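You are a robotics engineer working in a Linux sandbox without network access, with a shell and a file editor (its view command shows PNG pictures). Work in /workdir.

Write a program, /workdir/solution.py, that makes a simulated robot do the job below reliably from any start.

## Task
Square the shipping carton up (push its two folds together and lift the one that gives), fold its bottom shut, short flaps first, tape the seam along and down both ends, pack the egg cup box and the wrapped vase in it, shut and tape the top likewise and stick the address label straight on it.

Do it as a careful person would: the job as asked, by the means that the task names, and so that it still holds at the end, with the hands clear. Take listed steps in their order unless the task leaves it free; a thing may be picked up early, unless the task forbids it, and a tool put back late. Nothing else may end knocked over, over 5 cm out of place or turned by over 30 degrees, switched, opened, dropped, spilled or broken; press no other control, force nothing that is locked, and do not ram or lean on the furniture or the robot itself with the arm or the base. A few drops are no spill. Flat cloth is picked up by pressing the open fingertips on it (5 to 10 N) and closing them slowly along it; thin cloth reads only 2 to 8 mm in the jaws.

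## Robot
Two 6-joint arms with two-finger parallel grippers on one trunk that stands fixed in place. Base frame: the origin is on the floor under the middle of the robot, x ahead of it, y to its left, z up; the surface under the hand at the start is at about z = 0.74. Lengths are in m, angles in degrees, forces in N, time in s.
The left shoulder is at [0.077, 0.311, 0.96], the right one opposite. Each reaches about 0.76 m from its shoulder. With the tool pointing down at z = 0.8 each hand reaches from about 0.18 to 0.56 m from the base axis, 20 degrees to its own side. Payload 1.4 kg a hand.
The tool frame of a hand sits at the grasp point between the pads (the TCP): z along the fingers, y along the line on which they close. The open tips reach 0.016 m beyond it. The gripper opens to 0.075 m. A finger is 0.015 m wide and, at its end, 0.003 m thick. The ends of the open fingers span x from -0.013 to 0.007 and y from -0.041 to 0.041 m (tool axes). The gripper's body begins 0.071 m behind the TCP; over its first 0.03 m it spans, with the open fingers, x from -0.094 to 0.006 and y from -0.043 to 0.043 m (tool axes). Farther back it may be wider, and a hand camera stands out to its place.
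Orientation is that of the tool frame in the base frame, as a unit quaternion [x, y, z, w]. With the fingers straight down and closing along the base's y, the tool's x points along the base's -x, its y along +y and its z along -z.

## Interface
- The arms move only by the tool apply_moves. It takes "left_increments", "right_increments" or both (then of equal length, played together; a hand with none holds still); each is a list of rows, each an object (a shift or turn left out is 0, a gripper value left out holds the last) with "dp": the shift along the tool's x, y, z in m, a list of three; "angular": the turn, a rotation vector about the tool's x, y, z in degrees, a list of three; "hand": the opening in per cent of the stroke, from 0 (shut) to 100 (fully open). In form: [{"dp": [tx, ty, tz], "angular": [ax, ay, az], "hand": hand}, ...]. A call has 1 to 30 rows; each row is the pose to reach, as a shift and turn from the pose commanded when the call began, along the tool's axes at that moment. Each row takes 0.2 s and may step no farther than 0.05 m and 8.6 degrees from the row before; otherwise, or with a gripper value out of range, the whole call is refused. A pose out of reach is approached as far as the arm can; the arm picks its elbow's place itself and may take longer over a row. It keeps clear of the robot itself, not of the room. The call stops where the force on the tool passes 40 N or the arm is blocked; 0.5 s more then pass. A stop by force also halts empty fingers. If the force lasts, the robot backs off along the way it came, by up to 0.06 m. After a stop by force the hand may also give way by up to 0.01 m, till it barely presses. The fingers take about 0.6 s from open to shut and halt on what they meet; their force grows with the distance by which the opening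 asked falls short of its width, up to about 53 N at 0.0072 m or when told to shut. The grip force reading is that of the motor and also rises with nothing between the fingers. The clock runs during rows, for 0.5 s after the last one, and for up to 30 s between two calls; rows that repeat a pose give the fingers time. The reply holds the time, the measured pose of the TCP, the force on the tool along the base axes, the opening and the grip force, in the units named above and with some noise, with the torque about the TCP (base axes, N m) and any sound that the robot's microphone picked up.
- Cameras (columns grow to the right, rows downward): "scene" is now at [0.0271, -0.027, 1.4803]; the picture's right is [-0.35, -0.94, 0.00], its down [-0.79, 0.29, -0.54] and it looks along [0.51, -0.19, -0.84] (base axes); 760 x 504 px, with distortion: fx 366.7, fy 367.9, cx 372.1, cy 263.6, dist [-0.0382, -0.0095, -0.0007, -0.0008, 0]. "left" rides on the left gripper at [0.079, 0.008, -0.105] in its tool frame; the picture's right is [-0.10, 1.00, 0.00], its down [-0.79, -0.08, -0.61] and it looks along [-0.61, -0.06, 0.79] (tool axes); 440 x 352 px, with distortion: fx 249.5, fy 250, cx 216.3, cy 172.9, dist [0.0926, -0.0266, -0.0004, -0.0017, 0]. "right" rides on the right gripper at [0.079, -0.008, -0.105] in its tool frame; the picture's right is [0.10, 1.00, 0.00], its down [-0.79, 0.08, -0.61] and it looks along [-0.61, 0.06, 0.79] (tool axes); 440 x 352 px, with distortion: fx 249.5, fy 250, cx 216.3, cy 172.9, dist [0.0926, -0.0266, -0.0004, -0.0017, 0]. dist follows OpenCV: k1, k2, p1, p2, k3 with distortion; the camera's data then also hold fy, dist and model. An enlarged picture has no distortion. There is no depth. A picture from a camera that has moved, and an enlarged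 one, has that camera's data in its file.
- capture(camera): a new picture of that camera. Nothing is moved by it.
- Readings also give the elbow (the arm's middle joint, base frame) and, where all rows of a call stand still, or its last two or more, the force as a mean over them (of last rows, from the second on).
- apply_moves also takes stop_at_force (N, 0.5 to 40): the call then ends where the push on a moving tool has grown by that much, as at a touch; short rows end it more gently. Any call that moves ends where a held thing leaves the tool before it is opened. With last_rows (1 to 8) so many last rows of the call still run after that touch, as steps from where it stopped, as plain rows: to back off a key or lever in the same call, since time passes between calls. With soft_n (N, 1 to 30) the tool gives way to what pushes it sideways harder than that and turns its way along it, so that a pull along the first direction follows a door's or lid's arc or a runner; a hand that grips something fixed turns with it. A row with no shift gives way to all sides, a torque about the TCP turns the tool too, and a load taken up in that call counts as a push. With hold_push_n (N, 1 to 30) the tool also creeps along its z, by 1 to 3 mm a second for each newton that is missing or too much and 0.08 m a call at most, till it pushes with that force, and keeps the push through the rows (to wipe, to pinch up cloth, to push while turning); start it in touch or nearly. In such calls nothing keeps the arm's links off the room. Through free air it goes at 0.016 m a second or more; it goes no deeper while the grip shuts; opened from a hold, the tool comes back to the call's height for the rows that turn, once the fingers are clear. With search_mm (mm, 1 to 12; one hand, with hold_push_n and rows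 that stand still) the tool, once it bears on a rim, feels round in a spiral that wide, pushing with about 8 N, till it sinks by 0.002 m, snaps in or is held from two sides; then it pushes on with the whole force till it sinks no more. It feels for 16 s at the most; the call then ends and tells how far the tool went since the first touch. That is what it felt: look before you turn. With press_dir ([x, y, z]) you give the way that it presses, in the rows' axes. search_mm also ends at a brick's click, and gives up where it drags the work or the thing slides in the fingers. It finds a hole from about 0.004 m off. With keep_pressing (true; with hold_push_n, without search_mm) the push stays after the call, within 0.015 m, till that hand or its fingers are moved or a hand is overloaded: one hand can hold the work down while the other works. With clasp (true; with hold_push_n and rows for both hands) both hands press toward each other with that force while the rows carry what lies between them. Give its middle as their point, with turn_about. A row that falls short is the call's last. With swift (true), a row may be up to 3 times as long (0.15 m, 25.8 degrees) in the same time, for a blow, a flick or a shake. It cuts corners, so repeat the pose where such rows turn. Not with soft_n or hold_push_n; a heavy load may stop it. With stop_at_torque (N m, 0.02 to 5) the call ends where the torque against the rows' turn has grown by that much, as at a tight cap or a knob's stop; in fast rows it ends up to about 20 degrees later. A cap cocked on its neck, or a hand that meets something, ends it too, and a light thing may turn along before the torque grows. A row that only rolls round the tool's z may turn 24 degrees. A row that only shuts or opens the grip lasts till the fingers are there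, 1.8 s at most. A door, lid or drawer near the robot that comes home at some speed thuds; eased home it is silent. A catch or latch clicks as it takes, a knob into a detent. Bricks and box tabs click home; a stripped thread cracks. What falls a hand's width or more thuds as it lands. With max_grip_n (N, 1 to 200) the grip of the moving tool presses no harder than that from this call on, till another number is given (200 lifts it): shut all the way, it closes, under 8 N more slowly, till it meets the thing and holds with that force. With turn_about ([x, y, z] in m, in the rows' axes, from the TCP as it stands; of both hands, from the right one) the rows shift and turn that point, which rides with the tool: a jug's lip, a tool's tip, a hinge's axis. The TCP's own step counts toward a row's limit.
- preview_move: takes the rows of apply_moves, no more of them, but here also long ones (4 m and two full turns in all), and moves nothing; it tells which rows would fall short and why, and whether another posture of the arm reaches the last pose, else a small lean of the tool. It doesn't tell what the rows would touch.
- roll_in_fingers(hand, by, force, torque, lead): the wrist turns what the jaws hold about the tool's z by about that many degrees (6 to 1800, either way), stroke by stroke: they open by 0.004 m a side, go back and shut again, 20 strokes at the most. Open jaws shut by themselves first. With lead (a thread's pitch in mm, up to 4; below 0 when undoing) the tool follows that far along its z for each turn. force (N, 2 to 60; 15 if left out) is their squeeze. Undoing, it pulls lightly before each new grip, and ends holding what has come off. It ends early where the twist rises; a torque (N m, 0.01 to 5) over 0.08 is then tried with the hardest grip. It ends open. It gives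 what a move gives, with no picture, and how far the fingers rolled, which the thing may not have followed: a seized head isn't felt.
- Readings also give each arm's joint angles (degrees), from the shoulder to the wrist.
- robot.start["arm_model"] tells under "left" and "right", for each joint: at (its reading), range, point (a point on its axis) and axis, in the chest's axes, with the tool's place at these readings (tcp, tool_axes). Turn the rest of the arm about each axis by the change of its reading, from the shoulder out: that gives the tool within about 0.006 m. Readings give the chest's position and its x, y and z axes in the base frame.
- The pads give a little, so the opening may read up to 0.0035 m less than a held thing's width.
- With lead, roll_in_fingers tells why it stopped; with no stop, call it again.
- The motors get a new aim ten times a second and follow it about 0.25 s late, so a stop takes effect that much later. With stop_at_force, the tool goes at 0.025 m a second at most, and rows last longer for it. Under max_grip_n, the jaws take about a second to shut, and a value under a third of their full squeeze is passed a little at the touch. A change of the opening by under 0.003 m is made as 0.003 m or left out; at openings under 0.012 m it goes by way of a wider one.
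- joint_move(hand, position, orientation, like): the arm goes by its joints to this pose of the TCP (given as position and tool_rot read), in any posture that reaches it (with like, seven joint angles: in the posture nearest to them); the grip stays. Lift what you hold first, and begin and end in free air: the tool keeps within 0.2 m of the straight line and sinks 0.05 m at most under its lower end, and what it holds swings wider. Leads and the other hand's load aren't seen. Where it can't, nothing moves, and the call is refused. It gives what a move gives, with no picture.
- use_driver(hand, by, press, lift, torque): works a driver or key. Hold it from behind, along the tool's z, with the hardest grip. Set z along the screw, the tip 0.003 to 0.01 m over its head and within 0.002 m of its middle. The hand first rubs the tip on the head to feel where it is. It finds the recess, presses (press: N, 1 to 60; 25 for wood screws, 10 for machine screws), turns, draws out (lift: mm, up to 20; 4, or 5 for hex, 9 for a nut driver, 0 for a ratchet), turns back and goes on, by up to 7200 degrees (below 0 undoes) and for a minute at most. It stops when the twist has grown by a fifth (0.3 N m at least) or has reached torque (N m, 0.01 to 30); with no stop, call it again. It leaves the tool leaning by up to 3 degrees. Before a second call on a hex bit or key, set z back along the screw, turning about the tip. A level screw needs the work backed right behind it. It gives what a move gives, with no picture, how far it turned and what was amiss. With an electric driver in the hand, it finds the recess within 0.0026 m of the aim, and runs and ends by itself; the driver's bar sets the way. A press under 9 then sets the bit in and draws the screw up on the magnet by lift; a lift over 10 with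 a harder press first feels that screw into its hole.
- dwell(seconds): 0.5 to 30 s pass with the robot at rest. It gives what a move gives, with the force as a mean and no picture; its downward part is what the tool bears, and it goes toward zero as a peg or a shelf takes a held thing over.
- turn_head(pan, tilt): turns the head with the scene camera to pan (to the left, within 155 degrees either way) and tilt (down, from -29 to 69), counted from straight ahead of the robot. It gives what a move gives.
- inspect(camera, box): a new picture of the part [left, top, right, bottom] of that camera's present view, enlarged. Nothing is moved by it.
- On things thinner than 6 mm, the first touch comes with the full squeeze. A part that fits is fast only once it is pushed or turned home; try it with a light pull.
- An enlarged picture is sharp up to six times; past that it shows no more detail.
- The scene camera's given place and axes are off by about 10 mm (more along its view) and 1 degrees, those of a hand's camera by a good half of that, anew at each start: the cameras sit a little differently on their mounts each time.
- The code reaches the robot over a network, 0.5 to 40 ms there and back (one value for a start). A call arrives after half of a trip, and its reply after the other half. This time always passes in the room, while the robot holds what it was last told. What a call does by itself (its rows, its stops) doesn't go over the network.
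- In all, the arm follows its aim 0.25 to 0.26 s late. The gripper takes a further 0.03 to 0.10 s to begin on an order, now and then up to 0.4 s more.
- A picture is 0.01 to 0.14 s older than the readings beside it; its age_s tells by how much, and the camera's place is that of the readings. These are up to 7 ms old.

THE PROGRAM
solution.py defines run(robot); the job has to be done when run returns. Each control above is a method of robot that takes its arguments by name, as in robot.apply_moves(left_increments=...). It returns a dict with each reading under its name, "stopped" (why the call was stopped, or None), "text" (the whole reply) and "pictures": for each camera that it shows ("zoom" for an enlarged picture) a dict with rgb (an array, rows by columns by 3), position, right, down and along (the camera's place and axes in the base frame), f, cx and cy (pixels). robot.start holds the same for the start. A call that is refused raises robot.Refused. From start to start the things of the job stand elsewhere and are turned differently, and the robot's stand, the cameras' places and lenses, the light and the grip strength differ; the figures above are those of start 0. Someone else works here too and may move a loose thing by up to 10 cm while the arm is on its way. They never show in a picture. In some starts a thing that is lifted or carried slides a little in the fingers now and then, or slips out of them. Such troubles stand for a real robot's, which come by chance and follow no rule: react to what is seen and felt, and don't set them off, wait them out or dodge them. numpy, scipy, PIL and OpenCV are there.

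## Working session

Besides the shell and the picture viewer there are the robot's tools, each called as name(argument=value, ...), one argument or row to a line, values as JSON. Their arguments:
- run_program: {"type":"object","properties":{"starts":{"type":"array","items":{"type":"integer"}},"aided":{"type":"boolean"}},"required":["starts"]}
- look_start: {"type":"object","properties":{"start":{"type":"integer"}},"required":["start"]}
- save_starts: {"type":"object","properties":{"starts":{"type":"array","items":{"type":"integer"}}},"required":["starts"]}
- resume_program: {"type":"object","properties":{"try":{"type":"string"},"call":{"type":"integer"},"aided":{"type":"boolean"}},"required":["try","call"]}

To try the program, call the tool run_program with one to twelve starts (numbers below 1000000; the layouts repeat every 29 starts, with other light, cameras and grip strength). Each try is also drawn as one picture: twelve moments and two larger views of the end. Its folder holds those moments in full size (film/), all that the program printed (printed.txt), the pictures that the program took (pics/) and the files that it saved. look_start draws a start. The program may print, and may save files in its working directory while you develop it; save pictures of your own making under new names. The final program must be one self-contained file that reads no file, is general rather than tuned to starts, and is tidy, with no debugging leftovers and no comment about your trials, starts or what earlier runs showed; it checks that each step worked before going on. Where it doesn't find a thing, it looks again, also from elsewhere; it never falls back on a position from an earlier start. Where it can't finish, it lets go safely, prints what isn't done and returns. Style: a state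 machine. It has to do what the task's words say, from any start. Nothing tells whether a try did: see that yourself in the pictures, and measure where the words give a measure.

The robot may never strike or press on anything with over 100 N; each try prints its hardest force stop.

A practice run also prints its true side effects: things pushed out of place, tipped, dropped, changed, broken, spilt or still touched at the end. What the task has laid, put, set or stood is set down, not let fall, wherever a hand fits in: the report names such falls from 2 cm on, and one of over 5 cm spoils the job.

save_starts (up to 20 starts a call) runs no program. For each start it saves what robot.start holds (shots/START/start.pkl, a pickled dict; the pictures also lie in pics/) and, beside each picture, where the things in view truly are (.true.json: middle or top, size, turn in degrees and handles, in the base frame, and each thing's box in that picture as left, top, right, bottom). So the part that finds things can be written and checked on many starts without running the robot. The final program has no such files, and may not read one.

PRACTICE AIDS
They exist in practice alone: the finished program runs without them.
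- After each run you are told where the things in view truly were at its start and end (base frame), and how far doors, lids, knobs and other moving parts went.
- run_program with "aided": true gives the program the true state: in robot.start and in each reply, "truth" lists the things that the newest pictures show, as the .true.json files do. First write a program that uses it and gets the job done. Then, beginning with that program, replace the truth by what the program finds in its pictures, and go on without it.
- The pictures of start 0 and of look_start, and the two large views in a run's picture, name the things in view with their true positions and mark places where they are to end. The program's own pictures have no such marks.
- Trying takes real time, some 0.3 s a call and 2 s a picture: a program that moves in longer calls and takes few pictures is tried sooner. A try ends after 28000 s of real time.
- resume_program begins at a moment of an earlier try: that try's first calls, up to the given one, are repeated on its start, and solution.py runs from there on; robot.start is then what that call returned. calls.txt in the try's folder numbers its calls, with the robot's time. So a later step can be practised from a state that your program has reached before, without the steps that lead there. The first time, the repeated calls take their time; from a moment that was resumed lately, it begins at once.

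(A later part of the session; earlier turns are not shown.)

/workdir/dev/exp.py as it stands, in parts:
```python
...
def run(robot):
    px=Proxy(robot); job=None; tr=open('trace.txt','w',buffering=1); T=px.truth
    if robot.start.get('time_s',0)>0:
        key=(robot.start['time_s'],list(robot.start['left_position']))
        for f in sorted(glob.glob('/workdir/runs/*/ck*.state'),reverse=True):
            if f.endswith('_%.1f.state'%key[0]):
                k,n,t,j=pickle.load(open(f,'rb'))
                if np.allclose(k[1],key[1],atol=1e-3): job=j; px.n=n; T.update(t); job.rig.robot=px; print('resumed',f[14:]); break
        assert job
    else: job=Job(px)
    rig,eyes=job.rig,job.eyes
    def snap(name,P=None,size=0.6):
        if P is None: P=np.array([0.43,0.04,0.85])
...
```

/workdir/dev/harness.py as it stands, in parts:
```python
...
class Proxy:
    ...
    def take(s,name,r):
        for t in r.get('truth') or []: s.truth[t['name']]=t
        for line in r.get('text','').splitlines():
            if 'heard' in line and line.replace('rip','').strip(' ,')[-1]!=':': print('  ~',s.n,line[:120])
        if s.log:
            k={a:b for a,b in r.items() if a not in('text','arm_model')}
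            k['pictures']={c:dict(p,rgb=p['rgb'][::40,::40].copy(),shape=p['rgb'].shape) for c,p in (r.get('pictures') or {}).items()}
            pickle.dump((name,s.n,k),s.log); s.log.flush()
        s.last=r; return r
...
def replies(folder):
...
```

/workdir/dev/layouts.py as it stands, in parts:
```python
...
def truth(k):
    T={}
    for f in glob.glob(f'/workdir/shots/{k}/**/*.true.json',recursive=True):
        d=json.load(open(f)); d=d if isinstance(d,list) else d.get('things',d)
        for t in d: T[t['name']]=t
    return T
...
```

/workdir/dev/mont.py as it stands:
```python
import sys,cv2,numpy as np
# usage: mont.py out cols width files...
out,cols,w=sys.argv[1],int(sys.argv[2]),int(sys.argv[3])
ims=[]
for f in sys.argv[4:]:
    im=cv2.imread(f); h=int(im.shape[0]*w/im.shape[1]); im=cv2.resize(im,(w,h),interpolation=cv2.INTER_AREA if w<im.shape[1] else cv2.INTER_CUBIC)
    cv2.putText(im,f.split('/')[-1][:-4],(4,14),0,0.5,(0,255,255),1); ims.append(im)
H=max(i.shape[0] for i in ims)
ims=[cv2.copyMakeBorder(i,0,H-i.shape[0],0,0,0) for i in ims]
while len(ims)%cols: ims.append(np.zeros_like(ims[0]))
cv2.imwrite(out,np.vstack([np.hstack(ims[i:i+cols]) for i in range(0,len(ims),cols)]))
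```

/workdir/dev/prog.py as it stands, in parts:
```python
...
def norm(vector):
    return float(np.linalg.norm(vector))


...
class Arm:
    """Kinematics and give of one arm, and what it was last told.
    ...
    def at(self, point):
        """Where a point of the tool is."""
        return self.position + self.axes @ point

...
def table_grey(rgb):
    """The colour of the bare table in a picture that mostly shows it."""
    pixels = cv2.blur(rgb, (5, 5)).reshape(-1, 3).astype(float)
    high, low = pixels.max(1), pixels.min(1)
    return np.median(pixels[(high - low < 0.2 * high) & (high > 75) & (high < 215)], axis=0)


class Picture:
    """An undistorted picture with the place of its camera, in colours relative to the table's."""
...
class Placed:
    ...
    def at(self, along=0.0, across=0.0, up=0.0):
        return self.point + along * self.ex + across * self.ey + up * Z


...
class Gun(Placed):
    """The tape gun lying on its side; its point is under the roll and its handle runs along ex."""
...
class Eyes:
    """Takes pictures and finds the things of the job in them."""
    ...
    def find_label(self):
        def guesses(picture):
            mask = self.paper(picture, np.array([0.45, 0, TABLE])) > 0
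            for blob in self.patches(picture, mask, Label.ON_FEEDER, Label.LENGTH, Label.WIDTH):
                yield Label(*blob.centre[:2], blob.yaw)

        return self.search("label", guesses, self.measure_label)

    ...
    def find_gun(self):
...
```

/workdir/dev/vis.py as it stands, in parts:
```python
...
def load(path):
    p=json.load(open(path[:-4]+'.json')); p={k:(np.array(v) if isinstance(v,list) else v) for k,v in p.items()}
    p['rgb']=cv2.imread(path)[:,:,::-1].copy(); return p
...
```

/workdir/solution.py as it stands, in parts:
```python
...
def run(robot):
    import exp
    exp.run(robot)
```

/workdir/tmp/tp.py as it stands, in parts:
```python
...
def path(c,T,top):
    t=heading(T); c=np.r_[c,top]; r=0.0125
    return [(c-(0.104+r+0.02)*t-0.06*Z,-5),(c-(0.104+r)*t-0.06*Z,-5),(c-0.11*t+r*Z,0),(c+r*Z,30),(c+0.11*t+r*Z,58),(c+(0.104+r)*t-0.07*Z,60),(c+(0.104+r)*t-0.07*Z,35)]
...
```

resume_program(
  try="093_start22",
  call=172,
  aided=true,
)

```text
start 22: the program ran to its end; ended at 369 s after 156 calls; force stops 0; side effects: none; picture: runs/096_start22/film.png
truly, at the start (base frame, m): shipping carton middle [0.437, -0.061, 0.742], turned 23.0 degrees; egg cup box middle [0.514, 0.186, 0.763], turned -20.0 degrees; shipping carton inside top [0.456, -0.105, 0.813], turned 23.0 degrees; wrapped vase middle [0.637, 0.316, 0.762], turned -45.0 degrees; address label middle [0.481, -0.292, 0.815], turned -92.0 degrees; shipping carton left wall middle [0.41, -0.073, 0.748], turned to 2.0 degrees (shut 90.0, open 0.0); shipping carton left bottom flap middle [0.443, -0.151, 0.748], turned to 0.0 degrees (shut 90.0, open 0.0); shipping carton left top flap middle [0.377, 0.006, 0.748], turned to 0.0 degrees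 (shut 90.0, open 0.0); shipping carton front bottom flap middle [0.472, -0.143, 0.742], turned to 0.0 degrees (shut 90.0, open 0.0); shipping carton front top flap middle [0.403, 0.021, 0.742], turned to 0.0 degrees (shut 90.0, open 0.0); label feeder middle [0.507, -0.293, 0.777], turned -92.0 degrees; shipping carton back top flap middle [0.532, 0.075, 0.751], turned to 0.0 degrees (shut 90.0, open 0.0); shipping carton back wall middle [0.567, -0.007, 0.751], turned to 178.0 degrees (shut 90.0, open 0.0); shipping carton back bottom flap middle [0.601, -0.089, 0.751], turned to 0.0 degrees (shut 90.0, open 0.0)
truly, at the end (base frame, m): shipping carton middle [0.392, 0.202, 0.742], turned -100.0 degrees; egg cup box middle [0.314, 0.579, 0.763], turned 40.0 degrees; shipping carton inside top [0.346, 0.21, 0.813], turned -100.0 degrees; wrapped vase middle [0.426, 0.492, 0.762], turned 40.0 degrees; address label middle [0.481, -0.292, 0.815], turned -92.0 degrees; shipping carton left bottom flap middle [0.315, 0.252, 0.772], turned to -0.0 degrees (shut 90.0, open 0.0); shipping carton left wall middle [0.399, 0.237, 0.772], turned to 22.5 degrees (shut 90.0, open 0.0); shipping carton front bottom flap middle [0.305, 0.218, 0.742], turned to 0.8 degrees (shut 90.0, open 0.0); label feeder middle [0.507, -0.293, 0.777], turned -92.0 degrees; shipping carton left top flap middle [0.482, 0.222, 0.772], turned to 0.2 degrees (shut 90.0, open 0.0); shipping carton back bottom flap middle [0.281, 0.091, 0.799], turned to 0.4 degrees (shut 90.0, open 0.0); shipping carton front top flap middle [0.48, 0.185, 0.742], turned to 1.1 degrees (shut 90.0, open 0.0); shipping carton back wall middle [0.369, 0.074, 0.799], turned to 157.5 degrees (shut 90.0, open 0.0); shipping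 carton back top flap middle [0.456, 0.058, 0.799], turned to 0.4 degrees (shut 90.0, open 0.0); shipping carton right bottom flap middle [0.279, 0.054, 0.769], turned to -0.0 degrees (shut 90.0, open 0.0); shipping carton right top flap middle [0.446, 0.024, 0.769], turned to 0.3 degrees (shut 90.0, open 0.0)
truly, parts that move: shipping carton left wall turns from 90 (shut) to 0 (open) degrees: 2 at the start, 2 to 61.9 on the way, 22.5 at the end; shipping carton left bottom flap turns from 90 (shut) to 0 (open) degrees: 0 at the start, 0 to 0.3 on the way, -0 at the end; shipping carton left top flap turns from 90 (shut) to 0 (open) degrees: 0 at the start, 0 to 0.3 on the way, 0.2 at the end; shipping carton front bottom flap turns from 90 (shut) to 0 (open) degrees: 0 at the start, 0 to 0.8 on the way, 0.8 at the end; shipping carton front top flap turns from 90 (shut) to 0 (open) degrees: 0 at the start, 0 to 1.1 on the way, 1.1 at the end; shipping carton back top flap turns from 90 (shut) to 0 (open) degrees: 0 at the start, 0 to 0.4 on the way, 0.4 at the end; shipping carton back wall turns from 90 (shut) to 0 (open) degrees: 178 at the start, 118.1 to 178 on the way, 157.5 at the end; shipping carton back bottom flap turns from 90 (shut) to 0 (open) degrees: 0 at the start, 0 to 0.5 on the way, 0.4 at the end
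resumed 093_start22/ck172_OPEN_UP_194.5.state
L50 w0 z0 0.7518 gap 0.3386 up 56 [(21.0, 327.3, 18)] 0.411
L43 w0 z0 0.7520 gap 0.3381 up 56 [(24.3, 325.8, 18)] 0.414
L35 w0 z0 0.7520 gap 0.3378 up 63 [(26.2, 324.6, 19)] 0.418
L56 w3 z0 0.7517 gap 0.3405 up 64 [(31.7, 322.7, 20)] 0.414
L50 w3 z0 0.7521 gap 0.3395 up 65 [(35.0, 318.2, 21)] 0.415
L43 w3 z0 0.7520 gap 0.3397 up 59 [(27.7, 325.9, 20)] 0.411
L35 w0 z0 0.7519 gap 0.3364 up 73 [(36.0, 315.5, 22)] 0.415
(43, 0) the right hand is held off its way
    r=f(self,*a,**k)
  File "/workdir/dev/prog.py", line 872, in find_flat
    return self.search("flat carton", guesses, lambda guess: self.measure_tube(guess, free=False))
           ~~~~~~~~~~~^^^^^^^^^^^^^^^^^^^^^^^^^^^^^^^^^^^^^^^^^^^^^^^^^^^^^^^^^^^^^^^^^^^^^^^^^^^^
  File "/workdir/dev/prog.py", line 815, in search
    raise Trouble(f"the {name} is not to be seen")
prog.Trouble: the flat carton is not to be seen
```

```bash
cd /workdir; cat > dev/pics.py <<'EOF'
"pics.py run cols width callnumbers... : montage of the pictures taken at those calls"
import sys,subprocess,os; sys.path.insert(0,'/workdir/dev')
from harness import *
m={n:r['pictures']['zoom']['file'] for name,n,r in replies('/workdir/runs/'+sys.argv[1]) if name=='inspect'}
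fs=[m[int(k)] for k in sys.argv[4:]]
if os.path.exists('/workdir/tmp/c.png'): os.remove('/workdir/tmp/c.png')
subprocess.run(['python3','/workdir/dev/mont.py','/workdir/tmp/c.png',sys.argv[2],sys.argv[3],*fs])
EOF
python3 dev/pics.py 093_start22 4 380 47 67 70 82
```

```text
(no output)
```

View /workdir/tmp/c.png

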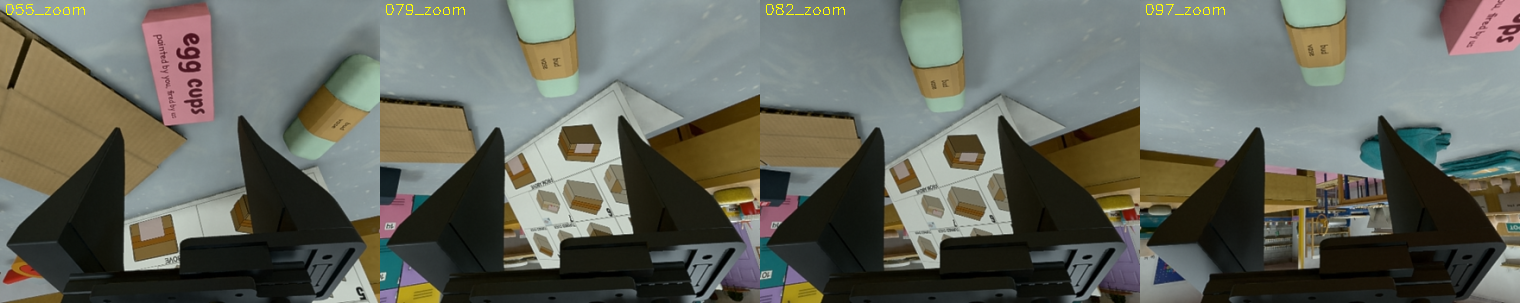

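```bash
cd /workdir; ls -d runs/006* runs/005* runs/007* 2>/dev/null | wc -l; ls runs/006_start3/pics; cat runs/006_start3/printed.txt | head -5 | cut -c1-300; ls tmp/*.py tmp/*.pkl tmp/*.json 2>/dev/null | tr '\n' ' '; grep -l "find_gun\|measure_gun" tmp/*.py dev/*.py
```

```text
14
000_left.json
000_left.png
000_right.json
000_right.png
000_scene.json
000_scene.png
003_scene.json
003_scene.png
004_zoom.json
004_zoom.png
005_zoom.json
005_zoom.png
tmp/blk.py tmp/cal.py tmp/d1.py tmp/fr.py tmp/hid.py tmp/hid2.py tmp/log.json tmp/m.py tmp/st.py tmp/t.py tmp/t1.py tmp/t2.py tmp/tp.py tmp/v.py dev/exp.py
dev/prog.py
```

```bash
cd /workdir; cat > tmp/guns.py <<'EOF'
import sys,glob,json,pickle; sys.path.insert(0,'/workdir/dev')
from layouts import *
out={}
for d in sorted(glob.glob('/workdir/runs/00[567]_start*')):
    k=int(d.split('start')[1])
    try: j=json.load(open(d+'/pics/003_scene.json'))
    except: continue
    rgb=cv2.imread(d+'/pics/003_scene.png')[:,:,::-1]
    K=np.array([[j['f'],0,j['cx']],[0,j.get('fy',j['f']),j['cy']],[0,0,1]]); rgb=cv2.undistort(np.ascontiguousarray(rgb),K,np.array(j['dist']))
    shot={n:np.array(j[n]) for n in('position','right','down','along')}; shot.update(f=j['f'],cx=j['cx'],cy=j['cy'],rgb=rgb)
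    p=Picture(shot,table_grey(rgb)); e=Eyes.__new__(Eyes); e.look=lambda *a:p; e.overview=lambda *a:p
    try: g=e.find_gun(); l=e.find_label()
    except Trouble as t: print(k,t); continue
    t=truth(k)['address label']; off=np.array(t['centre'][:2])-l.point[:2]
    out[k]=((*(g.point[:2]+off*1.2),g.yaw),(*t['centre'][:2],t['yaw']+90))
out[8]=((0.746,-0.283,-113),(0.514,-0.329,-7)); out[22]=((0.78,-0.321,-85),(0.481,-0.292,-2)); out[11]=((0.636,-0.307,-117),(0.368,-0.273,-20))
R=Arm('right')
for k,(g,l) in sorted(out.items()):
    G=Gun(*g); h=G.at(0.095,0.026); print(k,np.round(g,2),'handle',h[:2].round(2),'r %.2f'%norm((h-R.base)[:2]),'label',np.round(l,2))
pickle.dump(out,open('/workdir/tmp/guns.pkl','wb'))
EOF
python3 tmp/guns.py
```

```text
0 the label is not to be seen
18 the label is not to be seen
19 the label is not to be seen
2 the label is not to be seen
22 the label is not to be seen
26 the label is not to be seen
3 the label is not to be seen
8 the label is not to be seen
0 the label is not to be seen
4 [  0.68  -0.26 -81.76] handle [ 0.72 -0.35] r 0.66 label [  0.35  -0.25 -32.  ]
8 [   0.75   -0.28 -113.  ] handle [ 0.73 -0.38] r 0.68 label [ 0.51 -0.33 -7.  ]
11 [   0.64   -0.31 -117.  ] handle [ 0.62 -0.4 ] r 0.57 label [  0.37  -0.27 -20.  ]
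22 [  0.78  -0.32 -85.  ] handle [ 0.81 -0.41] r 0.76 label [ 0.48 -0.29 -2.  ]
```

```bash
cd /workdir; sed -i 's/g=e.find_gun(); l=e.find_label()/g=e.find_gun()/; s/off=np.array(t\[.centre.\]\[:2\])-l.point\[:2\]/off=0/; s/^out\[8\]=/out[8]=/' tmp/guns.py; python3 tmp/guns.py; ls -d runs/00[567]* | tr '\n' ' '
```

```text
0 [  0.58  -0.4  -65.72] handle [ 0.64 -0.48] r 0.61 label [ 0.32 -0.35 14.  ]
2 [   0.76   -0.29 -113.63] handle [ 0.75 -0.39] r 0.70 label [ 0.46 -0.28 24.  ]
3 [  0.65  -0.36 -70.69] handle [ 0.71 -0.44] r 0.66 label [ 0.45 -0.25 -4.  ]
4 [  0.69  -0.26 -81.76] handle [ 0.73 -0.35] r 0.67 label [  0.35  -0.25 -32.  ]
8 [   0.75   -0.28 -113.  ] handle [ 0.73 -0.38] r 0.68 label [ 0.51 -0.33 -7.  ]
11 [   0.64   -0.31 -117.  ] handle [ 0.62 -0.4 ] r 0.57 label [  0.37  -0.27 -20.  ]
18 [   0.62   -0.38 -109.35] handle [ 0.61 -0.48] r 0.58 label [ 0.38 -0.33 -4.  ]
19 [   0.67   -0.38 -105.97] handle [ 0.67 -0.48] r 0.64 label [  0.37  -0.36 -18.  ]
22 [  0.78  -0.32 -85.  ] handle [ 0.81 -0.41] r 0.76 label [ 0.48 -0.29 -2.  ]
26 [   0.8    -0.2  -103.99] handle [ 0.81 -0.3 ] r 0.75 label [ 0.49 -0.23 -2.  ]
runs/005_start0 runs/006_start1 runs/006_start11 runs/006_start14 runs/006_start18 runs/006_start19 runs/006_start2 runs/006_start22 runs/006_start23 runs/006_start26 runs/006_start3 runs/006_start4 runs/006_start8 runs/007_start0 
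```

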